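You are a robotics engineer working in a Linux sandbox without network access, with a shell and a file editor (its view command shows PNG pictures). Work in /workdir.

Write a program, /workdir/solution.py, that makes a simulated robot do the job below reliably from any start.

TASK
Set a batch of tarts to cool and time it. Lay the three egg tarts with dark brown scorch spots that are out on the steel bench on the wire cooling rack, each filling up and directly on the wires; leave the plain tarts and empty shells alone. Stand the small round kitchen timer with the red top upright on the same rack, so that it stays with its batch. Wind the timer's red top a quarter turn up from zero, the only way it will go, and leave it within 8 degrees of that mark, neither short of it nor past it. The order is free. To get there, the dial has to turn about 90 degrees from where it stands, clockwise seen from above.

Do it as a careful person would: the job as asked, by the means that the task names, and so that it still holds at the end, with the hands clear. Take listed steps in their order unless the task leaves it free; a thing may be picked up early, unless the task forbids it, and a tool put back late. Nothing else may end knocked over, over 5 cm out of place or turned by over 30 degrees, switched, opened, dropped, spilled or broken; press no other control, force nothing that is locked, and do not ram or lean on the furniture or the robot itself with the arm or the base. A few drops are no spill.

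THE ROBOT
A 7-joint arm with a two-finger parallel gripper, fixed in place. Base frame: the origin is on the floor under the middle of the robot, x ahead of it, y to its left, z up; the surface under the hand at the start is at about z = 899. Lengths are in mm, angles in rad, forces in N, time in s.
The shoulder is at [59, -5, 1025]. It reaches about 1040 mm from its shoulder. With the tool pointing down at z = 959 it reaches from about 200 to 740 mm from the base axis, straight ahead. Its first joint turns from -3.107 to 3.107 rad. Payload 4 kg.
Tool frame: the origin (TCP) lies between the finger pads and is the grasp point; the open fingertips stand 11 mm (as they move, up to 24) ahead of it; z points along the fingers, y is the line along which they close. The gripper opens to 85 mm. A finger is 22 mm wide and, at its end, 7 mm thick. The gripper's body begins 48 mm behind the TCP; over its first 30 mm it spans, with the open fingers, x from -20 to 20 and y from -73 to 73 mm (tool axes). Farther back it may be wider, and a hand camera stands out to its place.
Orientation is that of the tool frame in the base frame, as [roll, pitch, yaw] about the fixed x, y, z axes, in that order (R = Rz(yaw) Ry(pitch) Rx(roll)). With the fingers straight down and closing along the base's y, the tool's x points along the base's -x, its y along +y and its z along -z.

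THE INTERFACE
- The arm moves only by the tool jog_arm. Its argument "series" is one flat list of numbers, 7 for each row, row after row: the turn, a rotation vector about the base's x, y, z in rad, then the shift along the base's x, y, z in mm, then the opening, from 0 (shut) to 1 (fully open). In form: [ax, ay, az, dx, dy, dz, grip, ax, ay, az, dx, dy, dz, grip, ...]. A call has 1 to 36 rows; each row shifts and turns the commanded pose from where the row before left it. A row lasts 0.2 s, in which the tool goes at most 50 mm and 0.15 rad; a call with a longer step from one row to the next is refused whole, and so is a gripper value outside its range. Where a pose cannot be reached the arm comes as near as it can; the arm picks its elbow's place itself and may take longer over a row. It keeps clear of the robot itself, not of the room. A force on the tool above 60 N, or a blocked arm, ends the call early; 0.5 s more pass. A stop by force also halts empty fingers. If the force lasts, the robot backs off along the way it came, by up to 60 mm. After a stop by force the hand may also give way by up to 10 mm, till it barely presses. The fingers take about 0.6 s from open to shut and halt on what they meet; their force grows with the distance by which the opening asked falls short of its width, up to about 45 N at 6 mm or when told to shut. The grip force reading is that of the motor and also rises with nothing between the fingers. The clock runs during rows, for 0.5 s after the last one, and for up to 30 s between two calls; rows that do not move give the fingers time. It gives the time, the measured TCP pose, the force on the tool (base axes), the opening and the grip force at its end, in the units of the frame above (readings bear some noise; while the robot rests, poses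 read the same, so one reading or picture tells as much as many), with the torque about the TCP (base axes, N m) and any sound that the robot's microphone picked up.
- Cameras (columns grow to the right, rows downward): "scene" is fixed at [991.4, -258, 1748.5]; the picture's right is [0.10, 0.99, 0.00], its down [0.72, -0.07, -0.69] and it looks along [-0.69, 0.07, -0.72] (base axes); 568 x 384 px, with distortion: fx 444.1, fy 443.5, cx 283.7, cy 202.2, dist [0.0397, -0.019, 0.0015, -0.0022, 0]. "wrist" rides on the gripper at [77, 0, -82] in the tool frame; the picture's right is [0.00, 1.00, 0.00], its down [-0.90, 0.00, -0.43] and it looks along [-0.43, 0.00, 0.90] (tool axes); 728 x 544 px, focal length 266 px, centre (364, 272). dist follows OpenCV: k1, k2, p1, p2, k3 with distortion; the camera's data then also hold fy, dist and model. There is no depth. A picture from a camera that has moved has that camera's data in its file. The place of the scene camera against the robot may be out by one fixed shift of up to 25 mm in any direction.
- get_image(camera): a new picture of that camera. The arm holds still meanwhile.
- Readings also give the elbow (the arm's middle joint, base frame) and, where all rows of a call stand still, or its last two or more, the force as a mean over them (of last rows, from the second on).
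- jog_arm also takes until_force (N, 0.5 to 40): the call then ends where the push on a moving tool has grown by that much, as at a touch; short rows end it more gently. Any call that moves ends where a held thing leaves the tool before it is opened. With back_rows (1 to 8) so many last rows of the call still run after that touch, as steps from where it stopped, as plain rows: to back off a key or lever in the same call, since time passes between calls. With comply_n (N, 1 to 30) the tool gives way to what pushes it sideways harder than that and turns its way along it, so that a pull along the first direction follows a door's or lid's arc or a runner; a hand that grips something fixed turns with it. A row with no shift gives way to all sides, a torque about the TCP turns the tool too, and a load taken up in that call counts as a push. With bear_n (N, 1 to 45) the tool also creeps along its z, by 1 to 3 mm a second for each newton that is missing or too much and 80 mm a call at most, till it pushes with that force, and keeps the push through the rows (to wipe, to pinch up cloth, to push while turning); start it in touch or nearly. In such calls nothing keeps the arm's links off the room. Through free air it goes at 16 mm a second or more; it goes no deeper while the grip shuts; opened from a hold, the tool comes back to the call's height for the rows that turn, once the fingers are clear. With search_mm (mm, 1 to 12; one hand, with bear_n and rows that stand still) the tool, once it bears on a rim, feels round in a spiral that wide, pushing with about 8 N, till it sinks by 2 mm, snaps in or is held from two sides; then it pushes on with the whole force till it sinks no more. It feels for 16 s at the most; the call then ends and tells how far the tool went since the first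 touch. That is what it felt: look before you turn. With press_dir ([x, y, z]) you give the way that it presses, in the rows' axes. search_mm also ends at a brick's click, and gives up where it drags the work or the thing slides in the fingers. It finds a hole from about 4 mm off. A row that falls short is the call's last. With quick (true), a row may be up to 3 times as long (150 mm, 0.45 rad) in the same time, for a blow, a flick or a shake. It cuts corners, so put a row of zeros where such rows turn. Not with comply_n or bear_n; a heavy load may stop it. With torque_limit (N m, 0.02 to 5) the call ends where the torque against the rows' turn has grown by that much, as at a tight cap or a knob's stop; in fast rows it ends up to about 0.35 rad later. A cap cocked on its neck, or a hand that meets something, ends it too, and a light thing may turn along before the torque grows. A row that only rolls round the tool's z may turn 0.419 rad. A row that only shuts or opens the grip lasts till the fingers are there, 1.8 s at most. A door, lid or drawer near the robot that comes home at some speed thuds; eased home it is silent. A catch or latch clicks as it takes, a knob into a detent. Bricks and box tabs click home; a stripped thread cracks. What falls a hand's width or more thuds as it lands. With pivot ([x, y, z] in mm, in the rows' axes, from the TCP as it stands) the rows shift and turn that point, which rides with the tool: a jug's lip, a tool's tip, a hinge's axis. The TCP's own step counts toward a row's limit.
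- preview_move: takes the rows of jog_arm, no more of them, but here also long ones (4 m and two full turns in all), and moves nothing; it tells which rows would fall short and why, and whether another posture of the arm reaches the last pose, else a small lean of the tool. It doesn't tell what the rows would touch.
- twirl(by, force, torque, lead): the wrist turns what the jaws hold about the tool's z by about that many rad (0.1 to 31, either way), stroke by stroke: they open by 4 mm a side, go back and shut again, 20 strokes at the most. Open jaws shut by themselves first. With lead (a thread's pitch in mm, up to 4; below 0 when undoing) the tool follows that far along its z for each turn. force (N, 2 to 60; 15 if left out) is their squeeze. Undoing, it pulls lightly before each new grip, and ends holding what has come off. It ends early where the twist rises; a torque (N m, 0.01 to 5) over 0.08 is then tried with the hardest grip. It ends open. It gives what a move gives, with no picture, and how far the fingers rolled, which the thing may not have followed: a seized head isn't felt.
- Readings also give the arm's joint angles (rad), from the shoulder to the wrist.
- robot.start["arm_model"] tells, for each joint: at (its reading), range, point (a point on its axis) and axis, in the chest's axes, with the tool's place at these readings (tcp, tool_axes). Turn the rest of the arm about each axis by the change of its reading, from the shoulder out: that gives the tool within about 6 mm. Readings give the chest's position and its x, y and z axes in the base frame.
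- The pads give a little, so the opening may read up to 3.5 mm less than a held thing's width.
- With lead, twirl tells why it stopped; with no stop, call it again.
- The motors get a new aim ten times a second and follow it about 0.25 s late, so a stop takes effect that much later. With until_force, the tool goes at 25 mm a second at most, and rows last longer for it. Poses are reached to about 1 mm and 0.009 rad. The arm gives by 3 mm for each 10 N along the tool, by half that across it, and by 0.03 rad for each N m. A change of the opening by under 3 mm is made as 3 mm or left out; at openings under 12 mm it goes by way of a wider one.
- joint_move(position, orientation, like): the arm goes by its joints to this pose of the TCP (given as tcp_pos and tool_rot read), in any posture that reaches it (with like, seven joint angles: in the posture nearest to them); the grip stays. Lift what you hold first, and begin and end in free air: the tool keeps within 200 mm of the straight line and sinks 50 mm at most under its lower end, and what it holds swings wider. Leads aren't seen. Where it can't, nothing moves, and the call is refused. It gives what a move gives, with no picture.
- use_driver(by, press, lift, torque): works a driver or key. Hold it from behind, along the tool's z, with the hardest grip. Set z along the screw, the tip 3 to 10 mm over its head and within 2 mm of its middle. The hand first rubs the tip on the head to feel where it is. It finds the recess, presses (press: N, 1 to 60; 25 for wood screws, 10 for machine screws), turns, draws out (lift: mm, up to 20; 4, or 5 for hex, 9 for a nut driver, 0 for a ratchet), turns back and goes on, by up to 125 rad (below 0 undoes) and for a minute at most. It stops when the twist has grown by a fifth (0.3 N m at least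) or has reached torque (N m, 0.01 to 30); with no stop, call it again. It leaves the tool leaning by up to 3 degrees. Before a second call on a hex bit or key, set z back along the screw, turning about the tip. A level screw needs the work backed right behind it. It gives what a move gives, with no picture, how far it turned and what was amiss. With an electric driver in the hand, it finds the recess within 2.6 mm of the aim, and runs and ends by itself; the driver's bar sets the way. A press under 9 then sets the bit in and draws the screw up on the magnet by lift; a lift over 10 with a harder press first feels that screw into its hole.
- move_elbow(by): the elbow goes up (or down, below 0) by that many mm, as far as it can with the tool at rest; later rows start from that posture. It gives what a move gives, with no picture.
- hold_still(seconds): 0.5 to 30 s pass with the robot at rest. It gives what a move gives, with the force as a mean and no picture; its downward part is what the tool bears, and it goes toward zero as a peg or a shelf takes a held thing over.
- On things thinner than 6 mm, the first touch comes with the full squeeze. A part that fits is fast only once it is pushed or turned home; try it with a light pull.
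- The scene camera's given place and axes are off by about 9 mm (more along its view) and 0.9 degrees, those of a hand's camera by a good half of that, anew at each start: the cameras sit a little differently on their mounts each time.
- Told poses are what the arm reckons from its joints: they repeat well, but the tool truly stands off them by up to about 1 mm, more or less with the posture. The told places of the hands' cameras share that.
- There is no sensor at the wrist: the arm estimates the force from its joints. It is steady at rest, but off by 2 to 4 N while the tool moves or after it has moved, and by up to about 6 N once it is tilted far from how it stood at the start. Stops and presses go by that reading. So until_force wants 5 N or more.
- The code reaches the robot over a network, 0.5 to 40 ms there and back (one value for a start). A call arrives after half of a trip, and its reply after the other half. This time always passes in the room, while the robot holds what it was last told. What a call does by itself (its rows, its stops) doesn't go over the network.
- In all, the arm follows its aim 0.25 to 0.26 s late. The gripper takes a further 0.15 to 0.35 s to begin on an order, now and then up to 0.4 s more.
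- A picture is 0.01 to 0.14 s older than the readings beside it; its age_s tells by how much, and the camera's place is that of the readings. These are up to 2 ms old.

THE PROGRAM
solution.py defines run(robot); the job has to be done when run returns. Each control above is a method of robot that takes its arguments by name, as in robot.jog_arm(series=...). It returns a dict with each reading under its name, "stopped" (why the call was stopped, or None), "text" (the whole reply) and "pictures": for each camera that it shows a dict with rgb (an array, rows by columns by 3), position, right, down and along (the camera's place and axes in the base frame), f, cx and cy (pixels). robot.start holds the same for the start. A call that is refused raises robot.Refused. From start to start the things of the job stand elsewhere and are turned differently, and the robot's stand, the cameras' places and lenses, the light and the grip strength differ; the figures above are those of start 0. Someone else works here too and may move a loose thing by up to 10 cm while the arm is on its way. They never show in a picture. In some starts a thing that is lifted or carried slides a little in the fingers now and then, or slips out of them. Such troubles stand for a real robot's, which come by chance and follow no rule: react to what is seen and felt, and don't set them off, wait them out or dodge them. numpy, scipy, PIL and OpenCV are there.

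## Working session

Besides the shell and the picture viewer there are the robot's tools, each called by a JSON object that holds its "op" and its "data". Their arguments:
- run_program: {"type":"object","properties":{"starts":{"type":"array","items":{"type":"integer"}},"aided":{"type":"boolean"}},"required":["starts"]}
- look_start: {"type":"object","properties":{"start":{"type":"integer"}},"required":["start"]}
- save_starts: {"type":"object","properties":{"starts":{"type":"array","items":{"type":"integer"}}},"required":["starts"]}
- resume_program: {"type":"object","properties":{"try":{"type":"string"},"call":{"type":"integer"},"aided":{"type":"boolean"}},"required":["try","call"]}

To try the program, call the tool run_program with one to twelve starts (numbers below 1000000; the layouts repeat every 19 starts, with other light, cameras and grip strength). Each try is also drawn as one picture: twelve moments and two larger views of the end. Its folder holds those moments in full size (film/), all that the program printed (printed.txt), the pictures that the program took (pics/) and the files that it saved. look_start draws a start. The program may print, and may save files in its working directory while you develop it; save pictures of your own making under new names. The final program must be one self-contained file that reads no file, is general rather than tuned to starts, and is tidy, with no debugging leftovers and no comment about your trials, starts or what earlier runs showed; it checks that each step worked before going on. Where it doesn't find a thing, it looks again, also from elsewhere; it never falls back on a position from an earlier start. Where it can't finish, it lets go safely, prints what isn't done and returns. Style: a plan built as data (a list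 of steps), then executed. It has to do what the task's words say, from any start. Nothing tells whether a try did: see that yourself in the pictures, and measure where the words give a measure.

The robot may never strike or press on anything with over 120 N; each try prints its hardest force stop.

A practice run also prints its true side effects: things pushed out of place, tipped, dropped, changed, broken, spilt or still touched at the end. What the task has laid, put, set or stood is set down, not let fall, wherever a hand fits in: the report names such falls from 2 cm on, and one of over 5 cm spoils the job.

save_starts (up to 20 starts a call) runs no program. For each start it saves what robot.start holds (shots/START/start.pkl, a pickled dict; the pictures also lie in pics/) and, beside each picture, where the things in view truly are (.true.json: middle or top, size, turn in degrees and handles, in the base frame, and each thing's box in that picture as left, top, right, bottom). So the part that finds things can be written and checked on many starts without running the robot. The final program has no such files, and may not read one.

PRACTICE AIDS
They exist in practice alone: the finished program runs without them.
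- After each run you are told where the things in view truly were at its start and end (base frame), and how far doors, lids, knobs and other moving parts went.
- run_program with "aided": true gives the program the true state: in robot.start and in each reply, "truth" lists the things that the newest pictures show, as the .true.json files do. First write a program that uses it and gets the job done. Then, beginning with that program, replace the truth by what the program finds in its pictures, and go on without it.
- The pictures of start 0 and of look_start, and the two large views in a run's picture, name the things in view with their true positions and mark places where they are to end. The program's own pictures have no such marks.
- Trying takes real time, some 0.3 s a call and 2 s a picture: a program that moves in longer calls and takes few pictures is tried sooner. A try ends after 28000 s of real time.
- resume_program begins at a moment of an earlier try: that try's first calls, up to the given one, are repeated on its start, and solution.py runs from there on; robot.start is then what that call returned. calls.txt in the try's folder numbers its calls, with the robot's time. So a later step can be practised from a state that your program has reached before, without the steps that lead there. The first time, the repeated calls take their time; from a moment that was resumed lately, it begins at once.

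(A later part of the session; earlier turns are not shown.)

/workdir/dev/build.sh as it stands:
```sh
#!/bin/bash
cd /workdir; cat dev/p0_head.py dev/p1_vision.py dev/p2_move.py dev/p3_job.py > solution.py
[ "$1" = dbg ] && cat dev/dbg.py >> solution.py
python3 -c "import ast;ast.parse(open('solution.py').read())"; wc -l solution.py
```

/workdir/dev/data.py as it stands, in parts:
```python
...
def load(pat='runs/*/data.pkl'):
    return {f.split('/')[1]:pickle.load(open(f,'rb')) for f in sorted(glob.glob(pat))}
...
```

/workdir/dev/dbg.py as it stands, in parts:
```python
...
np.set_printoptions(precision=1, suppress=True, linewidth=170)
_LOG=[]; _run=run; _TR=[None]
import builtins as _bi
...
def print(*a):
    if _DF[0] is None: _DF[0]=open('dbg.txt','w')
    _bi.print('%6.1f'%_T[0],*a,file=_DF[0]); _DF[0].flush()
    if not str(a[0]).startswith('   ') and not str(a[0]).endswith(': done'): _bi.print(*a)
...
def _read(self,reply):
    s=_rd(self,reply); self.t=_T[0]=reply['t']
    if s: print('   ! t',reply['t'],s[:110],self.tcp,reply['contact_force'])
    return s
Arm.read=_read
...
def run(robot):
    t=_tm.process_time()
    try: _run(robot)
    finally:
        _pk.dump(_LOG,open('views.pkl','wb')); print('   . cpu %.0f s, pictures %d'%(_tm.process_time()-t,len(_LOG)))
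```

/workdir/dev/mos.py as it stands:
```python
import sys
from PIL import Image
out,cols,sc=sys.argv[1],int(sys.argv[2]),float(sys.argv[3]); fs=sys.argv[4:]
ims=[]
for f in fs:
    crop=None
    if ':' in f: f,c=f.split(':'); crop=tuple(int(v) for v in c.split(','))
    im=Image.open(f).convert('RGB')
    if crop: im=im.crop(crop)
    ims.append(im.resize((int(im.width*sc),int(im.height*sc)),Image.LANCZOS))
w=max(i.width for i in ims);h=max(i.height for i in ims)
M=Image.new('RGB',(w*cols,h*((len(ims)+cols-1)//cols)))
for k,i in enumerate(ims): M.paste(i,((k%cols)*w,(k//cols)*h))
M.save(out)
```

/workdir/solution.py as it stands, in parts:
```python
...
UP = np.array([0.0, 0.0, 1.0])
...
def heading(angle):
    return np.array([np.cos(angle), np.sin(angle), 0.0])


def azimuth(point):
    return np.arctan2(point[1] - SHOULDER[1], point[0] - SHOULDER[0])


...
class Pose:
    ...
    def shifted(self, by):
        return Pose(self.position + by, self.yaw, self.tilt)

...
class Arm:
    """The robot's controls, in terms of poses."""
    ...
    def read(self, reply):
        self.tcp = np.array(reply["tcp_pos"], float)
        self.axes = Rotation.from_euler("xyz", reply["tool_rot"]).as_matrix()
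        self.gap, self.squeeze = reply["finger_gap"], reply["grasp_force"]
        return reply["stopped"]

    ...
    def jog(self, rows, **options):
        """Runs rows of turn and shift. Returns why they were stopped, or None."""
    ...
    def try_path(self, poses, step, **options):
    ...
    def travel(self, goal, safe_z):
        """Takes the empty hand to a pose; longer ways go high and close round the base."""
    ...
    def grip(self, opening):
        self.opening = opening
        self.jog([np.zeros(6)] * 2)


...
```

```bash
cd /workdir && head -70 runs/006_start40/dbg.txt | cut -c1-220; echo; echo == 42; head -60 runs/006_start42/dbg.txt | cut -c1-220
```

```text
  28.7    . calibrate_mount  -> [-0.6 -0.4 10.9] 
  28.7    . find_rack  -> R[ 314.3 -414.4  917. ] -42.7 
  28.7    . bench_direction  -> -0.75 
  28.7    . survey () -> None (timer[758.  -93.4 899. ], tart[ 594.3 -295.3  899. ], tart[  -0.4 -723.9  899. ], tart[  30.1 -585.1  899. ])
  28.7 find the rack, the tarts and the timer: done
  39.1    . line_up (tart[ 594.3 -295.3  899. ]) -> (tart[ 595.9 -293.5  903.7], P[ 595.9 -293.5  927.7] y-43 t45 s0) bench 903.6
  42.8    . fit tart [-0.3 -0.7  1.1] q0.73
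  44.7    . grip (65.50) -> None gap 60.7 sq 0.0 at [ 595.2 -293.5  928.8]
  45.9    . grip (62.00) -> None gap 63.4 sq 2.7 at [ 595.9 -294.   927.2]
  47.6    . choose_way (tart, 0.79) -> (path10 zmax0, P[ 434.7 -364.9  945.2] y-44 t45 s0) bench 903.6
  50.5    . find_rack  -> R[ 425.6 -528.   921.6] 8.1 
  50.5    . choose_way (tart, 0.79) -> ((P[ 434.9 -364.1  965.2] y-44 t45 s0, P[ 444.4 -377.2  965.2] y-44 t45 s0, P[ 453.8 -390.3  965.2] y-45 t45 s0, P[ 463.3 -403.4  965.2] y-45 t45 s0), P[ 463.3 -403.4  945.2] y-45 t
  52.3    . find_rack  -> R[ 425.6 -528.   921.6] 8.1 
  55.9    . grip (85.00) -> None gap 85.1 sq 0.0 at [ 463.6 -403.8  943. ]
  60.6 put a tart on the rack: the arm fell short of its goal
  61.5    . grip (85.00) -> None gap 85.1 sq 0.0 at [ 437.4 -498.9 1156.9]
  68.1    . line_up (tart[  30.1 -585.1  899. ]) -> (tart[  32.3 -584.1  906.1], P[  32.3 -584.1  930.1] y-43 t0 s0) bench 905.5
  72.0    . fit tart [-0.2 -0.8  0.3] q0.78
  73.8    . grip (65.50) -> None gap 66.0 sq 2.0 at [  31.8 -583.7  931. ]
  75.6    . choose_way (tart, 0.00) -> (path23 zmax0, P[ 463.3 -403.4  949. ] y-45 t0 s0) bench 905.5
  80.8    . find_rack  -> R[ 338.7 -418.1  923.5] -47.8 
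  80.8    . choose_way (tart, 0.00) -> ((P[ 463.6 -403.8  969. ] y-44 t0 s0, P[ 463.4 -391.8  969. ] y-44 t0 s0, P[ 463.1 -379.7  969. ] y-43 t0 s0), P[ 463.1 -379.7  949. ] y-43 t0 s0) bench 905.5
  82.6    . find_rack  -> R[ 338.7 -418.1  923.5] -47.8 
  84.8    ! t 84.8 stopped in row 6: the held thing left the tool; the commanded pose is now the measured one [ 463.2 -379.6  947.5] [-0.2, -1.2, 1.1]
  86.2    . grip (85.00) -> None gap 84.8 sq 0.0 at [ 463.2 -379.6  947.4]
  90.4    . find_rack  -> R[ 319.9 -409.   923.5] -43.2 
  90.4    . inspect_rack () -> None (timer[758.  -93.4 899. ], tart[   3.3 -718.2  907.5], tart[ 463.  -377.8  923.5], tart[ 532.8 -411.7  905.5])
  90.4 put a tart on the rack: the tart is not on the rack as it should be
  92.6    . grip (85.00) -> None gap 84.8 sq 0.1 at [ 339.5 -418.7 1197.7]
  96.0    . line_up (tart[ 463.  -377.8  923.5]) -> (tart[ 463.5 -379.6  922.8], P[ 463.5 -379.6  946.8] y-43 t25 s0) bench 905.3
  99.7    . fit tart [-0.4 -0.6  0.4] q0.85
 102.2    . grip (65.50) -> None gap 66.0 sq 1.3 at [ 463.2 -379.3  947.4]
 103.3    . grip (62.00) -> None gap 62.4 sq 3.3 at [ 462.9 -379.3  948.2]
 104.6    . choose_way (tart, 0.44) -> ((P[ 464.  -379.3  990.2] y-43 t25 s0, P[ 452.4 -369.9  990.2] y-43 t25 s0, P[ 440.7 -360.5  968.2] y-43 t25 s0), P[ 440.7 -360.5  948.2] y-43 t25 s0) bench 905.3
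 105.9    . find_rack  -> R[ 319.9 -409.   923.3] -43.2 
 109.4    . grip (85.00) -> None gap 84.8 sq 0.2 at [ 440.7 -361.3  945.9]
 112.8    . find_rack  -> R[ 319.9 -409.   923.3] -43.2 
 112.8    . inspect_rack () -> None (timer[758.  -93.4 899. ], tart[   3.3 -718.2  907.5], tart[ 440.1 -360.2  923.3], tart[ 531.3 -412.5  905.3])
 112.8 put a tart on the rack: done
 121.8 put a tart on the rack: the tart cannot be made out
 123.0    . grip (85.00) -> None gap 84.8 sq 0.0 at [ 447.7 -339.2 1044.6]
 131.4    . line_up (tart[   3.3 -718.2  907.5]) -> (tart[   1.2 -720.   907.2], P[   1.2 -720.   931.2] y-43 t25 s0) bench 905.7
 135.1    . fit tart [ 0.2 -0.9 -0.5] q0.87
 136.5    . grip (65.50) -> None gap 66.7 sq 1.9 at [   1.  -719.5  932.8]
 138.3    ! t 138.3 stopped in row 6: the held thing left the tool; the commanded pose is now the measured one [   1.8 -719.9  968.4] [-0.6, -2.4, -0.1]
 138.3 put a tart on the rack: stopped in row 6: the held thing left the tool; the commanded pose is now the measured one
 139.6    . grip (85.00) -> None gap 85.1 sq 0.0 at [   1.9 -719.9  968.3]
 167.6    . find_rack  -> R[ 319.9 -409.   923.7] -43.2 
 175.0 put a tart on the rack: the arm fell short of its goal
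 175.9    . grip (85.00) -> None gap 85.1 sq 0.2 at [ -70.4 -447.1 1159.4]
 200.9    . find_rack  -> R[ 319.9 -409.   923.7] -43.2 
 208.5 put a tart on the rack: the arm fell short of its goal
 209.4    . grip (85.00) -> None gap 85.1 sq 0.0 at [ -71.6 -447.1 1158.5]
 234.5    . find_rack  -> R[ 319.9 -409.   923.7] -43.2 
 241.9 put a tart on the rack: the arm fell short of its goal
 242.8    . grip (85.00) -> None gap 85.1 sq 0.0 at [ -71.  -447.  1161.1]
 268.1    . find_rack  -> R[ 319.9 -409.   923.7] -43.2 
 275.6 put a tart on the rack: the arm fell short of its goal
 276.5    . grip (85.00) -> None gap 85.1 sq 0.0 at [ -70.8 -447.2 1159.7]
 301.5    . find_rack  -> R[ 319.9 -409.   923.7] -43.2 
 308.9 put a tart on the rack: the arm fell short of its goal
 309.9    . grip (85.00) -> None gap 85.1 sq 0.0 at [ -71.  -447.  1159.6]
 334.9    . find_rack  -> R[ 319.9 -409.   923.7] -43.2 
 342.4 put a tart on the rack: the arm fell short of its goal
 343.3    . grip (85.00) -> None gap 85.1 sq 0.0 at [ -70.8 -447.  1159.7]
 351.9 put a timer on the rack: the arm fell short of its goal
 352.8    . grip (85.00) -> None gap 85.1 sq 0.0 at [ 662.1  -30.9 1068.1]
 353.6 put a timer on the rack: the arm fell short of its goal
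 354.5    . grip (85.00) -> None gap 85.1 sq 0.1 at [ 662.6  -30.9 1067.6]
 355.3 put a timer on the rack: the arm fell short of its goal

== 42
  18.8    . calibrate_mount  -> [-4.3 -5.1 -0.7] 
  18.8    . find_rack  -> R[ 465.1 -106.3  917. ] -7.7 
  18.8    . bench_direction  -> -0.05 
  18.8    . survey () -> None (tart[443.6 312.7 899. ], timer[622.6 202.  899. ], tart[ 395.1 -593.8  899. ], tart[ 449.  -382.4  899. ])
  18.8 find the rack, the tarts and the timer: done
  26.7    . line_up (tart[ 449.  -382.4  899. ]) -> (tart[ 448.7 -380.9  908.9], P[ 448.7 -380.9  932.9] y-3 t0 s0) bench 909.0
  30.2    . fit tart [ 0.9  0.1 -0.6] q0.78
  32.4    ! t 32.4 stopped in row 2: the held thing left the tool; the commanded pose is now the measured one [ 449.1 -381.3  933.3] [0.2, -0.4, -0.4]
  32.4    . grip (65.50) -> None gap 66.7 sq 1.8 at [ 449.1 -381.3  933.3]
  34.1    . choose_way (tart, 0.00) -> (path9 zmax0, P[ 503.7 -230.6  951.3] y-27 t0 s0) bench 909.0
  36.5    . find_rack  -> R[ 465.1 -106.3  927. ] -7.7 
  39.9    . grip (85.00) -> None gap 85.3 sq 0.0 at [ 503.3 -230.8  949.3]
  43.3    . find_rack  -> R[ 465.1 -106.3  927. ] -7.7 
  43.3    . inspect_rack () -> None (tart[443.6 312.7 899. ], tart[ 393.7 -587.4  908.2], tart[ 501.2 -229.6  927. ], timer[616.5 196.5 909. ])
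  43.3 put a tart on the rack: done
  49.0    . line_up (timer[616.5 196.5 909. ]) -> (timer[619.9 200.5 906.6], P[619.9 200.5 942.6] y-3 t45 s0) bench 907.5
  52.6    . fit timer [1.  0.1 0.7] q0.80
  53.9    . grip (50.00) -> None gap 61.5 sq 41.7 at [619.9 200.9 943. ]
  56.8    . choose_way (timer, 0.79) -> (path16 zmax0, P[ 516.6 -113.3  961. ] y-14 t45 s0) bench 907.5
  60.6    . find_rack  -> R[ 465.1 -106.3  925.5] -7.7 
  62.9    ! t 62.9 stopped in row 6: the force on the tool changed by as much as was asked; the commanded pose now lies on the ro [ 518.1 -113.2  960.8] [-1.3, 0.4, -0.5]
  64.2    . grip (85.00) -> None gap 85.3 sq 0.1 at [ 516.7 -113.   960.9]
  68.4    . find_rack  -> R[ 465.1 -106.3  925.5] -7.7 
  68.4    . inspect_rack () -> None (tart[443.6 312.7 899. ], tart[ 393.7 -587.4  908.2], tart[ 500.8 -230.2  925.5], timer[ 514.7 -113.5  925.5])
  68.4 put a timer on the rack: done
  73.1 put a tart on the rack: the arm fell short of its goal
  74.0    . grip (85.00) -> None gap 85.3 sq 0.1 at [ 447.5  302.4 1088.2]
  76.4    . line_up (tart[443.6 312.7 899. ]) -> (tart[441.3 312.6 905.8], P[441.3 312.6 929.9] y-3 t0 s0) bench 906.9
  79.8    . fit tart [0.2 0.3 0.7] q0.78
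  81.1    . grip (65.50) -> None gap 65.5 sq 1.9 at [441.7 312.8 931.2]
  82.8    . choose_way (tart, 0.00) -> (path16 zmax0, P[535.4   3.3 949.2] y-15 t0 s0) bench 906.9
  86.7    . find_rack  -> R[ 465.1 -106.3  924.9] -7.7 
  90.1    . grip (85.00) -> None gap 85.3 sq 0.0 at [535.3   3.2 947.3]
  93.5    . find_rack  -> R[ 465.1 -106.3  924.9] -7.7 
  93.5    . inspect_rack () -> None (tart[ 393.7 -587.4  908.2], tart[ 501.1 -230.4  924.9], tart[533.7   1.8 924.9], timer[ 515.2 -113.3  924.9])
  93.5 put a tart on the rack: done
 100.4    . line_up (tart[ 393.7 -587.4  908.2]) -> (tart[ 394.2 -588.   906. ], P[ 394.2 -588.   930. ] y-18 t15 s0) bench 906.7
 104.2    . fit tart [ 0.8 -0.2  0.4] q0.85
 105.5    . grip (65.50) -> None gap 66.1 sq 2.7 at [ 393.1 -587.9  931.7]
 107.3    . choose_way (tart, 0.26) -> (path21 zmax0, P[ 412.2 -161.7  949.7] y-25 t15 s0) bench 906.7
 112.2    . find_rack  -> R[ 465.1 -106.3  924.7] -7.7 
 115.5    . grip (85.00) -> None gap 85.3 sq 0.0 at [ 412.7 -161.9  947.3]
 118.9    . find_rack  -> R[ 465.1 -106.3  924.7] -7.7 
 118.9    . inspect_rack () -> None (tart[ 412.4 -162.2  924.7], tart[ 501.2 -230.1  924.7], tart[533.6   2.4 924.7], timer[ 515.  -113.1  924.7])
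 118.9 put a tart on the rack: done
 121.9 wind the timer: the arm fell short of its goal
 122.8    . grip (85.00) -> None gap 85.3 sq 0.1 at [ 464.6 -115.6 1132.1]
 123.5 wind the timer: the arm fell short of its goal
 124.4    . grip (85.00) -> None gap 85.3 sq 0.2 at [ 463.9 -116.3 1131. ]
 125.2 wind the timer: the arm fell short of its goal
 126.1    . grip (85.00) -> None gap 85.3 sq 0.1 at [ 462.8 -116.5 1128.9]
 128.4    . find_rack  -> R[ 465.1 -106.3  924.7] -7.7 
 128.4    . inspect_rack () -> None (tart[ 412.1 -162.4  924.7], tart[ 500.7 -230.6  924.7], tart[533.5   1.6 924.7], timer[ 514.8 -113.7  924.7])
 128.4 check the rack with the hand clear: done
 131.4 wind the timer: the arm fell short of its goal
 132.3    . grip (85.00) -> None gap 85.3 sq 0.0 at [ 464.  -116.2 1132.7]
 133.0 wind the timer: the arm fell short of its goal
 133.9    . grip (85.00) -> None gap 85.3 sq 0.2 at [ 463.3 -116.8 1131. ]
 134.6 wind the timer: the arm fell short of its goal
 135.5    . grip (85.00) -> None gap 85.3 sq 0.0 at [ 462.8 -117.1 1129.3]
```

```bash
cd /workdir && sed -n 1,12p runs/006_start42/calls.txt | cut -c1-260; echo ...; awk 'NR>=36 && NR<=44' runs/006_start42/calls.txt | cut -c1-300; echo ...; awk 'NR>=74 && NR<=84' runs/006_start42/calls.txt | cut -c1-300; python3 - <<'E'
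import pickle
s=pickle.load(open('shots/0/start.pkl','rb'))
print(s.keys())
for j in s['arm_model']['joints'] if isinstance(s['arm_model'],dict) and 'joints' in s['arm_model'] else [s['arm_model']]: print(j)
print({k:v for k,v in s['arm_model'].items() if k!='joints'})
E
```

```text
1 1.1 s jog_arm
2 4.2 s joint_move
3 5.0 s jog_arm
4 5.0 s get_image
5 7.7 s jog_arm
6 7.7 s get_image
7 10.5 s jog_arm
8 10.5 s get_image
9 13.3 s jog_arm
10 13.3 s get_image
11 16.1 s jog_arm
12 16.1 s get_image
...
36 52.6 s jog_arm
37 52.6 s get_image
38 53.9 s jog_arm
39 56.8 s jog_arm
40 60.6 s jog_arm
41 60.6 s get_image
42 62.9 s jog_arm
43 64.2 s jog_arm
44 66.1 s jog_arm
...
74 112.2 s jog_arm
75 112.2 s get_image
76 114.2 s jog_arm
77 115.5 s jog_arm
78 117.2 s jog_arm
79 118.9 s jog_arm
80 118.9 s get_image
81 121.9 s jog_arm
82 122.8 s jog_arm
83 123.5 s jog_arm
84 124.4 s jog_arm
dict_keys(['stopped', 'text', 't', 'tcp_pos', 'tool_rot', 'contact_force', 'moment', 'finger_gap', 'grasp_force', 'joint angles', 'elbow', 'chest position', 'chest axes', 'pictures', 'arm_model'])
{'at': [-0.26232, 0.2227, 0.35029, 1.30376, -0.07557, 1.62804, -2.5419], 'range': [[-3.05433, 3.05433], [-2.19911, 2.19911], [-3.05433, 3.05433], [0.03491, 2.53073], [-3.05433, 3.05433], [-2.04204, 2.04204], [-3.05433, 3.05433]], 'point': [[60.0, 0.0, -128.4], [58.6, -5.2, 0.0], [101.8, -23.4, 205.2], [150.3, -30.2, 409.9], [325.7, -142.5, 421.3], [413.0, -202.1, 427.4], [413.1, -202.0, 259.9]], 'axis': [[0.0, 0.0, 1.0], [0.2592, 0.9658, 0.0], [-0.2133, 0.0573, -0.9753], [0.5668, 0.8204, -0.0758], [-0.8239, 0.5639, -0.0572], [0.5648, 0.8252, -0.0004], [0.0002, 0.0004, 1.0]], 'slides': [False, False, False, False, False, False, False], 'tcp': [413.1, -202.1, 117.9], 'tool_axes': [[-1.0, 0.0005, 0.0002], [0.0005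, 1.0, -0.0004], [-0.0002, -0.0004, -1.0]]}
{'at': [-0.26232, 0.2227, 0.35029, 1.30376, -0.07557, 1.62804, -2.5419], 'range': [[-3.05433, 3.05433], [-2.19911, 2.19911], [-3.05433, 3.05433], [0.03491, 2.53073], [-3.05433, 3.05433], [-2.04204, 2.04204], [-3.05433, 3.05433]], 'point': [[60.0, 0.0, -128.4], [58.6, -5.2, 0.0], [101.8, -23.4, 205.2], [150.3, -30.2, 409.9], [325.7, -142.5, 421.3], [413.0, -202.1, 427.4], [413.1, -202.0, 259.9]], 'axis': [[0.0, 0.0, 1.0], [0.2592, 0.9658, 0.0], [-0.2133, 0.0573, -0.9753], [0.5668, 0.8204, -0.0758], [-0.8239, 0.5639, -0.0572], [0.5648, 0.8252, -0.0004], [0.0002, 0.0004, 1.0]], 'slides': [False, False, False, False, False, False, False], 'tcp': [413.1, -202.1, 117.9], 'tool_axes': [[-1.0, 0.0005, 0.0002], [0.0005, 1.0, -0.0004], [-0.0002, -0.0004, -1.0]]}
```

```bash
cd /workdir && ls runs/006_start42/film runs/006_start40/film; ls runs/006_start40/pics | head -60 | tr '\n' ' '; python3 dev/mos.py /tmp/m1.png 3 0.8 runs/006_start42/film/*.png 2>&1 | tail -2
```

```text
runs/006_start40/film:
00_0s.png
01_37s.png
02_72s.png
03_100s.png
04_150s.png
05_195s.png
06_284s.png
07_353s.png
08_499s.png
09_629s.png
10_831s.png
11_886s.png

runs/006_start42/film:
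00_0s.png
01_13s.png
02_25s.png
03_39s.png
04_53s.png
05_66s.png
06_80s.png
07_92s.png
08_104s.png
09_119s.png
10_132s.png
11_147s.png
000_scene.json 000_scene.png 000_wrist.json 000_wrist.png 005_wrist.json 005_wrist.png 007_wrist.json 007_wrist.png 010_wrist.json 010_wrist.png 012_wrist.json 012_wrist.png 015_wrist.json 015_wrist.png 017_wrist.json 017_wrist.png 020_wrist.json 020_wrist.png 022_wrist.json 022_wrist.png 026_wrist.json 026_wrist.png 032_wrist.json 032_wrist.png 034_wrist.json 034_wrist.png 044_wrist.json 044_wrist.png 046_wrist.json 046_wrist.png 050_wrist.json 050_wrist.png 055_wrist.json 055_wrist.png 057_wrist.json 057_wrist.png 063_wrist.json 063_wrist.png 067_wrist.json 067_wrist.png 069_wrist.json 069_wrist.png 073_wrist.json 073_wrist.png 079_wrist.json 079_wrist.png 085_wrist.json 085_wrist.png 087_wrist.json 087_wrist.png 090_wrist.json 090_wrist.png 094_wrist.json 094_wrist.png 097_wrist.json 097_wrist.png 100_wrist.json 100_wrist.png 102_wrist.json 102_wrist.png 
```

```bash
cd /workdir && python3 - <<'E'
p='dev/dbg.py'; s=open(p).read()
s=s.replace("""    if s: print('   ! t',reply['t'],s[:110],self.tcp,reply['contact_force'])
""","""    if s: print('   ! t',reply['t'],s[:60],self.tcp,reply['contact_force'],'gap',self.gap,'sq',self.squeeze)
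    _CALLS.append({k:v for k,v in reply.items() if k not in ('pictures','arm_model')})
    if 'short' in reply['text'] or 'reach' in reply['text']: print('   ? ',reply['text'][:300].replace('\\n',' | '), reply['joint angles'])
""").replace("_LOG=[];","_LOG=[]; _CALLS=[];").replace("_pk.dump(_LOG,open('views.pkl','wb'));","_pk.dump(_LOG,open('views.pkl','wb')); _pk.dump(_CALLS,open('calls.pkl','wb'));")
open(p,'w').write(s)
E
dev/build.sh dbg; cat >> solution.py <<'E'

def run(robot):
    import builtins
    P=builtins.print
    arm=Arm(robot); P(robot.start['joint angles'], arm.tcp)
    foot=np.array([515.,-113.,925.]); side=azimuth(foot)+np.radians(-144)
    pose=Pose(foot+52*heading(side)+86*UP,side,-0.12)
    oj=robot.jog_arm
    class R:
        Refused=robot.Refused
        def jog_arm(self,**k):
            r=oj(**k); P(len(k['series'])//7, r['text']); return r
    arm.robot=R()
    try: arm.travel(pose,1087)
    except Trouble as e: P(e)
E
```

```text
1046 solution.py
```

{"op": "resume_program", "data": {"try": "006_start42", "call": 80}}

```text
start 42: the program ran to its end; ended at 121 s after 1 calls; force stops 0; side effects: none; picture: runs/007_start42/film.png
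truly, at the start (base frame, mm): portuguese egg tart middle [395.0, -588.0, 922.0], turned -134.0 degrees; cooling rack top [465.0, -103.0, 924.0], turned -98.0 degrees; portuguese egg tart middle [449.0, -381.0, 922.0], turned -65.0 degrees; portuguese egg tart middle [443.0, 313.0, 922.0], turned 73.0 degrees; kitchen timer middle [621.0, 201.0, 923.0], turned -24.0 degrees; dial middle [621.0, 201.0, 954.0], turned to 0.0 degrees (shut 0.0, open 355.0); cooling rack middle [465.0, -103.0, 915.0], turned -98.0 degrees; pastry tool drawer middle [543.0, 259.0, 764.0], slid to 0.0 (shut 0.0, open 350.0); fork-crimped curry puff middle [779.0, 133.0, 939.0], turned -93.0 degrees; floured pastry board middle [779.0, 132.0, 917.0], turned -93.0 degrees; pastry brush middle [691.0, -101.0, 913.0], turned -93.0 degrees
truly, at the end (base frame, mm): portuguese egg tart middle [414.0, -163.0, 940.0], turned -140.0 degrees; cooling rack top [465.0, -103.0, 924.0], turned -98.0 degrees; portuguese egg tart middle [503.0, -231.0, 940.0], turned -90.0 degrees; portuguese egg tart middle [536.0, 3.0, 940.0], turned 62.0 degrees; kitchen timer middle [517.0, -113.0, 941.0], turned -36.0 degrees; dial middle [517.0, -113.0, 972.0], turned to 0.0 degrees (shut 0.0, open 355.0); cooling rack middle [465.0, -103.0, 915.0], turned -98.0 degrees; pastry brush middle [691.0, -101.0, 913.0], turned -93.0 degrees; kitchen scale tare button middle [739.0, -292.0, 925.0], slid to -0.0 (shut 0.0, open 2.0); egg wash bowl middle [808.0, -65.0, 929.0], turned -93.0 degrees; tongs middle [646.0, -438.0, 921.0], turned -93.0 degrees; fork-crimped curry puff middle [779.0, 133.0, 939.0], turned -93.0 degrees; kitchen scale middle [828.0, -242.0, 915.0], turned -93.0 degrees
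truly, parts that move: dial turns from 0 (shut) to 355 (open) degrees: 0 at the start, 0 to 0 on the way, 0 at the end; pastry tool drawer slides from 0 (shut) to 350 (open) mm: 0 at the start, 0 to 0 on the way, 0 at the end; kitchen scale tare button slides from 0 (shut) to 2 (open) mm: -0 at the start, -0 to -0 on the way, -0 at the end; stationery drawer slides from 0 (shut) to 350 (open) mm: 0 at the start, 0 to 0 on the way, 0 at the end; mini oven door turns from 0 (shut) to 88 (open) degrees: -0 at the start, -0 to -0 on the way, -0 at the end
[0.497, 0.574, 1.641, 1.065, 2.494, -2.03, -2.436] [ 464.9 -105.6 1199.4]
26 t: 121.4
tcp_pos: [464.1, -115.7, 1133.2]
tool_rot: [-3.14, 0.035, -1.037]
contact_force: [1.2, 1.2, 1.5]
moment: [-0.11, 0.02, 0.11]
finger_gap: 85.3
grasp_force: 0.1
joint angles: [0.478, 0.808, 1.92, 1.285, 2.288, -2.053, -3.063]
elbow: [339.9, 130.0, 1310.9]
out of reach, approached as far as the arm can: row 10 (row 10: joint 6, 7 at its end (1 is at the shoulder); short by 5.0 mm and 0.087 rad)
joints allow a turn about the tool's z of: [0.0, -6.283]
chest position: [-0.1, -0.0, 1024.7]
chest axes: [[1.0, 0.0, 0.0], [0.0, 1.0, 0.0], [0.0, 0.0, 1.0]]
the arm fell short of its goal
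```

```bash
cd /workdir && python3 - <<'E'
import pickle,numpy as np
for s in range(19):
    d=pickle.load(open(f'shots/{s}/start.pkl','rb'))
    print(s,d['joint angles'],d['tcp_pos'],d['tool_rot'])
E
dev/build.sh dbg; cat >> solution.py <<'E'

def run(robot):
    import builtins
    P=builtins.print
    P(robot.start['text'])
E
```

```text
0 [-0.262, 0.223, 0.351, 1.304, -0.075, 1.628, -2.541] [413.1, -202.1, 1142.8] [-3.141, 0.0, 3.141]
1 [1.154, 0.087, -0.042, 1.44, 0.003, 1.614, 1.946] [188.2, 325.7, 1148.2] [3.141, 0.0, -3.141]
2 [-1.23, 0.091, 0.002, 1.51, 0.003, 1.543, -1.908] [177.2, -331.9, 1124.8] [3.142, -0.003, -3.14]
3 [2.138, -0.635, 1.401, 1.508, 0.634, 1.721, 2.473] [441.0, -4.3, 1108.9] [3.141, 0.002, 3.14]
4 [2.021, -0.487, 1.213, 1.508, 0.466, 1.794, 2.4] [373.2, 42.6, 1161.6] [-3.14, -0.002, -3.141]
5 [1.864, -0.483, 1.206, 1.452, 0.469, 1.845, 2.576] [376.1, -13.2, 1178.2] [3.141, 0.0, -3.142]
6 [1.852, -0.454, 1.246, 1.588, 0.433, 1.698, 2.559] [375.4, 6.2, 1137.7] [-3.14, -0.002, 3.14]
7 [-0.276, 0.225, 0.356, 1.292, -0.079, 1.639, -2.522] [410.5, -208.0, 1145.6] [3.142, 0.0, -3.141]
8 [-2.147, -0.504, -1.23, 1.515, -0.485, 1.782, -2.29] [373.6, -47.7, 1144.0] [3.142, 0.002, -3.14]
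9 [-0.208, 0.243, 0.424, 1.314, -0.099, 1.606, -2.525] [420.8, -203.5, 1133.4] [3.141, 0.0, 3.141]
10 [0.857, 0.304, 0.017, 1.133, -0.007, 1.705, 2.302] [349.3, 328.6, 1158.8] [3.14, 0.0, -3.14]
11 [-0.185, 0.237, 0.546, 1.391, -0.122, 1.548, -2.419] [399.3, -227.5, 1115.5] [-3.141, 0.0, 3.141]
12 [0.379, 0.236, 0.712, 1.496, -0.154, 1.468, -2.806] [455.1, -65.0, 1090.0] [-3.14, 0.0, -3.141]
13 [1.915, -0.576, 1.176, 1.62, 0.536, 1.738, 2.436] [376.2, -2.9, 1127.1] [3.142, 0.0, -3.14]
14 [0.794, 0.339, 0.007, 1.119, -0.002, 1.684, 2.353] [377.2, 322.2, 1147.2] [-3.14, 0.0, 3.14]
15 [-0.19, 0.012, 0.201, 1.449, -0.003, 1.681, -2.752] [356.9, -118.8, 1170.7] [-3.141, 0.0, 3.141]
16 [-1.534, 0.131, 0.003, 1.422, 0.0, 1.588, -1.606] [74.1, -368.8, 1138.0] [-3.142, -0.001, 3.141]
17 [0.016, 0.01, 0.197, 1.398, -0.002, 1.733, -2.96] [372.1, -54.9, 1186.6] [3.141, 0.0, -3.141]
18 [-1.169, 0.127, 0.405, 1.356, -0.051, 1.667, -1.576] [84.7, -366.6, 1162.3] [-3.14, 0.001, 3.142]
1046 solution.py
```

{"op": "resume_program", "data": {"try": "006_start42", "call": 2}}

```text
start 42: the program ran to its end; ended at 4 s after 0 calls; force stops 0; side effects: none; picture: runs/008_start42/film.png
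truly, at the start (base frame, mm): portuguese egg tart middle [395.0, -588.0, 922.0], turned -134.0 degrees; cooling rack top [465.0, -103.0, 924.0], turned -98.0 degrees; portuguese egg tart middle [449.0, -381.0, 922.0], turned -65.0 degrees; portuguese egg tart middle [443.0, 313.0, 922.0], turned 73.0 degrees; kitchen timer middle [621.0, 201.0, 923.0], turned -24.0 degrees; dial middle [621.0, 201.0, 954.0], turned to 0.0 degrees (shut 0.0, open 355.0); cooling rack middle [465.0, -103.0, 915.0], turned -98.0 degrees; pastry tool drawer middle [543.0, 259.0, 764.0], slid to 0.0 (shut 0.0, open 350.0); fork-crimped curry puff middle [779.0, 133.0, 939.0], turned -93.0 degrees; floured pastry board middle [779.0, 132.0, 917.0], turned -93.0 degrees; pastry brush middle [691.0, -101.0, 913.0], turned -93.0 degrees
truly, at the end (base frame, mm): portuguese egg tart middle [395.0, -588.0, 922.0], turned -134.0 degrees; cooling rack top [465.0, -103.0, 924.0], turned -98.0 degrees; portuguese egg tart middle [449.0, -381.0, 922.0], turned -65.0 degrees; portuguese egg tart middle [443.0, 313.0, 922.0], turned 73.0 degrees; kitchen timer middle [621.0, 201.0, 923.0], turned -24.0 degrees; dial middle [621.0, 201.0, 954.0], turned to 0.0 degrees (shut 0.0, open 355.0)
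truly, parts that move: dial turns from 0 (shut) to 355 (open) degrees: 0 at the start, 0 to 0 on the way, 0 at the end; pastry tool drawer slides from 0 (shut) to 350 (open) mm: 0 at the start, 0 to 0 on the way, 0 at the end
t: 4.2
tcp_pos: [306.1, 352.3, 1198.9]
tool_rot: [3.141, -0.199, 2.532]
contact_force: [0.0, -1.8, 1.4]
moment: [0.23, -0.15, -0.13]
finger_gap: 85.3
grasp_force: 0.1
joint angles: [0.693, 0.323, -0.206, 1.004, -0.138, 1.834, 1.609]
elbow: [164.9, 80.0, 1423.9]
chest position: [-0.1, -0.1, 1024.7]
chest axes: [[1.0, 0.0, 0.0], [0.0, 1.0, 0.0], [0.0, 0.0, 1.0]]
```

```bash
cd /workdir && python3 - <<'E'
import json,numpy as np,glob
np.set_printoptions(precision=0,suppress=True,linewidth=200)
d=json.load(open(glob.glob('shots/0/pics/*scene.true.json')[0]))
L=d if isinstance(d,list) else d.get('things',d)
for t in L: print(t)
E
```

```text
{'name': 'portuguese egg tart', 'centre': [16.0, -590.0, 914.0], 'size': [73.0, 73.0, 31.0], 'yaw': -137.0, 'tilt': 0, 'foot_top_z': [899.0, 929.0], 'box': [117, 147, 144, 168]}
{'name': 'cooling rack', 'top': [338.0, -349.0, 917.0], 'size': [380.0, 240.0], 'yaw': -131.0}
{'name': 'portuguese egg tart', 'centre': [194.0, -639.0, 914.0], 'size': [73.0, 73.0, 31.0], 'yaw': -14.0, 'tilt': 0, 'foot_top_z': [899.0, 929.0], 'box': [84, 193, 116, 217]}
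{'name': 'portuguese egg tart', 'centre': [650.0, 78.0, 914.0], 'size': [72.0, 72.0, 31.0], 'yaw': -155.0, 'tilt': 0, 'foot_top_z': [899.0, 929.0], 'box': [422, 335, 462, 373]}
{'name': 'kitchen timer', 'centre': [615.0, -99.0, 916.0], 'size': [62.0, 62.0, 34.0], 'yaw': -155.0, 'tilt': 0, 'foot_top_z': [899.0, 933.0], 'box': [329, 340, 362, 364]}
{'name': 'dial', 'centre': [615.0, -99.0, 946.0], 'moves': 'turns', 'axis': [0.0, 0.0, -1.0], 'pivot': [615.0, -99.0, 938.0], 'now': 0.0, 'shut_open': [0.0, 355.0], 'box': [331, 322, 365, 357]}
{'name': 'cooling rack', 'centre': [338.0, -349.0, 908.0], 'size': [400.0, 260.0, 18.0], 'yaw': -131.0, 'tilt': 0, 'foot_top_z': [899.0, 917.0], 'box': [119, 179, 316, 329]}
{'name': 'pastry brush', 'centre': [507.0, -466.0, 906.0], 'size': [200.0, 34.0, 14.0], 'yaw': -131.0, 'tilt': 0, 'foot_top_z': [899.0, 913.0], 'box': [121, 284, 198, 345]}
{'name': 'fork-crimped curry puff', 'centre': [721.0, -335.0, 931.0], 'size': [151.0, 75.0, 21.0], 'yaw': -131.0, 'tilt': 0, 'foot_top_z': [921.0, 942.0], 'box': [200, 371, 249, 406]}
{'name': 'floured pastry board', 'centre': [719.0, -336.0, 910.0], 'size': [240.0, 180.0, 22.0], 'yaw': -131.0, 'tilt': 0, 'foot_top_z': [899.0, 921.0], 'box': [145, 337, 299, 406]}
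{'name': 'egg wash bowl', 'centre': [622.0, -509.0, 922.0], 'size': [116.0, 113.0, 46.0], 'yaw': -131.0, 'tilt': 0, 'foot_top_z': [899.0, 945.0], 'box': [91, 332, 157, 397]}
{'name': 'pastry tool drawer', 'centre': [613.0, -144.0, 756.0], 'handles': [[460.0, -12.0, 806.0]], 'moves': 'slides', 'axis': [-0.76, 0.65, 0.0], 'now': 0.0, 'shut_open': [0.0, 350.0]}
```

```bash
cd /workdir && dev/build.sh dbg; cat >> solution.py <<'E'

def run(robot):
    import builtins
    P=builtins.print
    arm=Arm(robot); P(robot.start['joint angles'], arm.tcp)
    goal=arm.pose
    for like in ([azimuth(goal.position), 0.3, 0.0, 1.3, 0.0, 1.5, goal.twist],):
        try:
            r=robot.joint_move(position=goal.position.tolist(), like=[float(q) for q in like],orientation=Rotation.from_matrix(goal.axes).as_euler("xyz").tolist())
            P(r['text'])
        except robot.Refused as e: P('refused',e)
E
```

```text
1046 solution.py
```

{"op": "resume_program", "data": {"try": "006_start42", "call": 80}}

```text
start 42: the program ran to its end; ended at 119 s after 1 calls; force stops 0; side effects: none; picture: runs/009_start42/film.png
truly, at the start (base frame, mm): portuguese egg tart middle [395.0, -588.0, 922.0], turned -134.0 degrees; cooling rack top [465.0, -103.0, 924.0], turned -98.0 degrees; portuguese egg tart middle [449.0, -381.0, 922.0], turned -65.0 degrees; portuguese egg tart middle [443.0, 313.0, 922.0], turned 73.0 degrees; kitchen timer middle [621.0, 201.0, 923.0], turned -24.0 degrees; dial middle [621.0, 201.0, 954.0], turned to 0.0 degrees (shut 0.0, open 355.0); cooling rack middle [465.0, -103.0, 915.0], turned -98.0 degrees; pastry tool drawer middle [543.0, 259.0, 764.0], slid to 0.0 (shut 0.0, open 350.0); fork-crimped curry puff middle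 [779.0, 133.0, 939.0], turned -93.0 degrees; floured pastry board middle [779.0, 132.0, 917.0], turned -93.0 degrees; pastry brush middle [691.0, -101.0, 913.0], turned -93.0 degrees
truly, at the end (base frame, mm): portuguese egg tart middle [414.0, -163.0, 940.0], turned -140.0 degrees; cooling rack top [465.0, -103.0, 924.0], turned -98.0 degrees; portuguese egg tart middle [503.0, -231.0, 940.0], turned -90.0 degrees; portuguese egg tart middle [536.0, 3.0, 940.0], turned 62.0 degrees; kitchen timer middle [517.0, -113.0, 941.0], turned -36.0 degrees; dial middle [517.0, -113.0, 972.0], turned to 0.0 degrees (shut 0.0, open 355.0); cooling rack middle [465.0, -103.0, 915.0], turned -98.0 degrees; pastry brush middle [691.0, -101.0, 913.0], turned -93.0 degrees; kitchen scale tare button middle [739.0, -292.0, 925.0], slid to -0.0 (shut 0.0, open 2.0); egg wash bowl middle [808.0, -65.0, 929.0], turned -93.0 degrees
truly, parts that move: dial turns from 0 (shut) to 355 (open) degrees: 0 at the start, 0 to 0 on the way, 0 at the end; pastry tool drawer slides from 0 (shut) to 350 (open) mm: 0 at the start, 0 to 0 on the way, 0 at the end; kitchen scale tare button slides from 0 (shut) to 2 (open) mm: -0 at the start, -0 to -0 on the way, -0 at the end
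[0.497, 0.574, 1.641, 1.065, 2.494, -2.03, -2.436] [ 464.8 -105.7 1199.4]
refused it found no way there; nothing moved
```

```bash
cd /workdir && grep -n "" runs/006_start40/calls.txt | sed -n 78,104p | tr '\n' ';'; python3 dev/mos.py /tmp/m1.png 3 0.62 runs/006_start40/pics/026_wrist.png runs/006_start40/pics/032_wrist.png runs/006_start40/pics/034_wrist.png runs/006_start40/pics/063_wrist.png runs/006_start40/pics/094_wrist.png runs/006_start40/pics/097_wrist.png runs/006_start40/pics/100_wrist.png runs/006_start40/pics/102_wrist.png runs/006_start40/film/11_886s.png; ls runs/006_start40/pics | grep png | sed -n 28,40p
```

```text
78:78 123.0 s jog_arm;79:79 123.7 s jog_arm;80:80 123.8 s get_image;81:81 129.8 s jog_arm;82:82 129.8 s get_image;83:83 131.4 s jog_arm;84:84 131.4 s get_image;85:85 132.7 s jog_arm;86:86 135.1 s jog_arm;87:87 135.1 s get_image;88:88 136.5 s jog_arm;89:89 138.3 s jog_arm;90:90 139.6 s jog_arm;91:91 141.6 s jog_arm;92:92 141.6 s get_image;93:93 149.5 s jog_arm;94:94 153.5 s jog_arm;95:95 153.5 s get_image;96:96 156.3 s jog_arm;97:97 156.3 s get_image;98:98 159.2 s jog_arm;99:99 159.2 s get_image;100:100 162.0 s jog_arm;101:101 162.0 s get_image;102:102 164.8 s jog_arm;103:103 164.8 s get_image;104:104 167.6 s jog_arm;097_wrist.png
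100_wrist.png
102_wrist.png
105_wrist.png
111_wrist.png
115_wrist.png
117_wrist.png
120_wrist.png
122_wrist.png
124_wrist.png
127_wrist.png
133_wrist.png
135_wrist.png
```

View /tmp/m1.png

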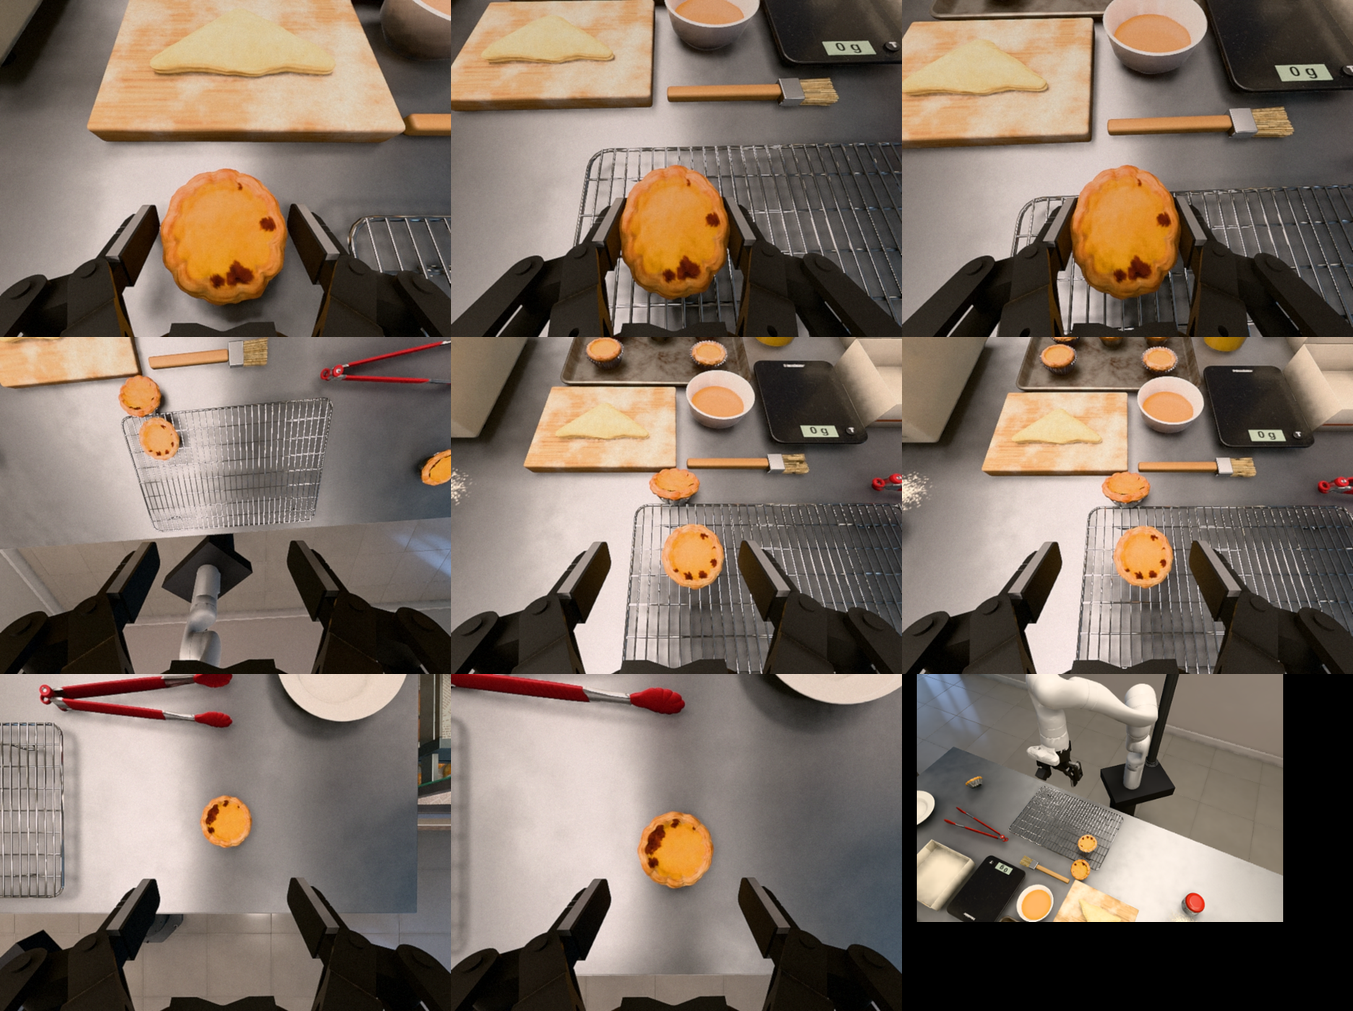

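```bash
cd /workdir && grep -n "" runs/006_start39/calls.txt | sed -n 34,52p | tr '\n' ';'; ls runs/006_start39/pics | grep png | tr '\n' ' '; echo; ls runs/006_start41/pics | grep png | tr '\n' ' '; python3 - <<'E'
import pickle,numpy as np
for r in ('006_start39','006_start41','006_start40'):
    L=pickle.load(open(f'runs/{r}/views.pkl','rb')); print(r,[(i,round(v['t'])) for i,v in enumerate(L[:32])])
E
```

```text
34:34 55.0 s jog_arm;35:35 56.7 s jog_arm;36:36 58.5 s jog_arm;37:37 58.5 s get_image;38:38 63.0 s jog_arm;39:39 63.1 s get_image;40:40 64.6 s jog_arm;41:41 64.6 s get_image;42:42 65.9 s jog_arm;43:43 68.5 s jog_arm;44:44 68.5 s get_image;45:45 69.9 s jog_arm;46:46 71.2 s jog_arm;47:47 72.6 s jog_arm;48:48 74.5 s jog_arm;49:49 74.5 s get_image;50:50 75.5 s jog_arm;51:51 75.5 s get_image;52:52 77.0 s jog_arm;000_scene.png 000_wrist.png 005_wrist.png 007_wrist.png 010_wrist.png 012_wrist.png 015_wrist.png 017_wrist.png 021_wrist.png 023_wrist.png 027_wrist.png 029_wrist.png 033_wrist.png 039_wrist.png 046_wrist.png 048_wrist.png 051_wrist.png 054_wrist.png 060_wrist.png 063_wrist.png 065_wrist.png 069_wrist.png 074_wrist.png 080_wrist.png 083_wrist.png 085_wrist.png 089_wrist.png 094_wrist.png 100_wrist.png 102_wrist.png 105_wrist.png 108_wrist.png 113_wrist.png 119_wrist.png 122_wrist.png 124_wrist.png 126_wrist.png 129_wrist.png 131_wrist.png 134_wrist.png 144_wrist.png 147_wrist.png 
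000_scene.png 000_wrist.png 005_wrist.png 007_wrist.png 010_wrist.png 012_wrist.png 015_wrist.png 017_wrist.png 020_wrist.png 023_wrist.png 027_wrist.png 032_wrist.png 038_wrist.png 041_wrist.png 043_wrist.png 047_wrist.png 053_wrist.png 056_wrist.png 058_wrist.png 061_wrist.png 067_wrist.png 073_wrist.png 076_wrist.png 078_wrist.png 082_wrist.png 087_wrist.png 093_wrist.png 095_wrist.png 098_wrist.png 101_wrist.png 106_wrist.png 112_wrist.png 115_wrist.png 117_wrist.png 119_wrist.png 122_wrist.png 124_wrist.png 127_wrist.png 137_wrist.png 140_wrist.png 149_wrist.png 153_wrist.png 162_wrist.png 164_wrist.png 006_start39 [(0, 6), (1, 9), (2, 12), (3, 14), (4, 17), (5, 20), (6, 33), (7, 34), (8, 37), (9, 39), (10, 42), (11, 51), (12, 58), (13, 63), (14, 65), (15, 68), (16, 74), (17, 76), (18, 77), (19, 80), (20, 88), (21, 95), (22, 100), (23, 101), (24, 105), (25, 114), (26, 123), (27, 129), (28, 131), (29, 135), (30, 144), (31, 151)]
006_start41 [(0, 6), (1, 9), (2, 12), (3, 15), (4, 17), (5, 20), (6, 29), (7, 32), (8, 35), (9, 43), (10, 50), (11, 54), (12, 56), (13, 60), (14, 66), (15, 74), (16, 75), (17, 78), (18, 86), (19, 93), (20, 98), (21, 99), (22, 103), (23, 110), (24, 117), (25, 122), (26, 123), (27, 127), (28, 135), (29, 142), (30, 147), (31, 151)]
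006_start40 [(0, 14), (1, 17), (2, 20), (3, 23), (4, 26), (5, 29), (6, 37), (7, 39), (8, 43), (9, 50), (10, 52), (11, 66), (12, 68), (13, 72), (14, 81), (15, 83), (16, 90), (17, 94), (18, 96), (19, 100), (20, 106), (21, 113), (22, 115), (23, 119), (24, 122), (25, 124), (26, 130), (27, 131), (28, 135), (29, 142), (30, 154), (31, 156)]
```

```bash
cd /workdir && dev/build.sh dbg; cat >> solution.py <<'E'

def run(robot):
    import builtins
    P=builtins.print
    arm=Arm(robot)
    def st(tag,r=None): P(tag,r,'t',arm.t,arm.tcp,'gap',arm.gap,'sq',arm.squeeze)
    arm.grip(62.0); st('grip')
    for i in range(2): arm.jog([np.zeros(6)]); st('still')
    g=arm.pose
    r=arm.try_path([g.shifted(4*UP),g.shifted(38*UP)],8); st('lift',r)
    robot.get_image(camera='wrist')
    for i in range(2): arm.jog([np.zeros(6)]); st('still')
    r=arm.try_path([g.shifted(38*UP+[0,100,0]),g.shifted(38*UP)],30); st('carry',r)
    robot.get_image(camera='wrist')
    r=arm.try_path([g],4); st('down',r)
    arm.grip(85.); arm.try_path([g.shifted(80*UP)],15)
E
```

```text
1046 solution.py
```

{"op": "resume_program", "data": {"try": "006_start39", "call": 44}}

```text
start 39: the program ran to its end; ended at 83 s after 12 calls; force stops 0; side effects: none; picture: runs/010_start39/film.png
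truly, at the start (base frame, mm): portuguese egg tart middle [412.0, -519.0, 911.0], turned 147.0 degrees; cooling rack top [454.0, 79.0, 914.0], turned 104.0 degrees; portuguese egg tart middle [400.0, -314.0, 911.0], turned -21.0 degrees; portuguese egg tart middle [409.0, 458.0, 911.0], turned 147.0 degrees; kitchen timer middle [582.0, 523.0, 913.0], turned 2.0 degrees; dial middle [582.0, 523.0, 944.0], turned to 0.0 degrees (shut 0.0, open 355.0); cooling rack middle [454.0, 79.0, 905.0], turned 104.0 degrees; pastry brush middle [663.0, 18.0, 903.0], turned -89.0 degrees; kitchen scale tare button middle [725.0, -168.0, 915.0], slid to -0.0 (shut 0.0, open 2.0); tongs middle [643.0, -321.0, 911.0], turned -89.0 degrees
truly, at the end (base frame, mm): portuguese egg tart middle [412.0, -519.0, 911.0], turned 147.0 degrees; cooling rack top [454.0, 79.0, 914.0], turned 104.0 degrees; portuguese egg tart middle [401.0, -312.0, 911.0], turned -21.0 degrees; portuguese egg tart middle [480.0, 209.0, 929.0], turned 173.0 degrees; kitchen timer middle [582.0, 523.0, 913.0], turned 2.0 degrees; dial middle [582.0, 523.0, 944.0], turned to 0.0 degrees (shut 0.0, open 355.0); tongs middle [643.0, -321.0, 911.0], turned -89.0 degrees; kitchen scale tare button middle [725.0, -168.0, 915.0], slid to -0.0 (shut 0.0, open 2.0); cooling rack middle [454.0, 79.0, 905.0], turned 104.0 degrees; pastry brush middle [663.0, 18.0, 903.0], turned -89.0 degrees
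truly, parts that move: dial turns from 0 (shut) to 355 (open) degrees: 0 at the start, 0 to 0 on the way, 0 at the end; kitchen scale tare button slides from 0 (shut) to 2 (open) mm: -0 at the start, -0 to -0 on the way, -0 at the end; mini oven timer dial turns from 0 (shut) to 270 (open) degrees: 0 at the start, 0 to 0 on the way, 0 at the end; pastry tool drawer slides from 0 (shut) to 350 (open) mm: 0 at the start, 0 to 0 on the way, 0 at the end; mini oven door turns from 0 (shut) to 88 (open) degrees: -0 at the start, -0 to -0 on the way, -0 at the end; stationery drawer slides from 0 (shut) to 350 (open) mm: 0 at the start, 0 to 0 on the way, 0 at the end
grip None t 69.9 [ 400.7 -313.   924. ] gap 64.0 sq 4.3
still None t 70.6 [ 400.9 -313.1  923.2] gap 64.0 sq 2.8
still None t 71.3 [ 400.9 -313.1  923. ] gap 64.0 sq 2.8
lift None t 73.1 [ 400.9 -312.5  960.6] gap 63.7 sq 3.0
still None t 73.9 [ 400.7 -312.7  960.3] gap 63.7 sq 3.2
still None t 74.6 [ 400.7 -312.7  960.4] gap 63.7 sq 2.8
carry None t 77.0 [ 400.  -313.6  960.8] gap 63.7 sq 3.1
down None t 79.6 [ 401.6 -312.6  923.2] gap 63.7 sq 3.0
```

```bash
cd /workdir && dev/build.sh dbg; cat >> solution.py <<'E'

def run(robot):
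    import builtins
    P=builtins.print
    arm=Arm(robot)
    for o in (74,62,58.5,55,51.5):
        arm.grip(o); a=(arm.gap,arm.squeeze); arm.jog([np.zeros(6)]); P(o,a,(arm.gap,arm.squeeze))
    robot.get_image(camera='wrist')
    g=arm.pose
    arm.grip(85.); arm.try_path([g.shifted(60*UP)],15)
    robot.get_image(camera='wrist')
E
```

```text
1046 solution.py
```

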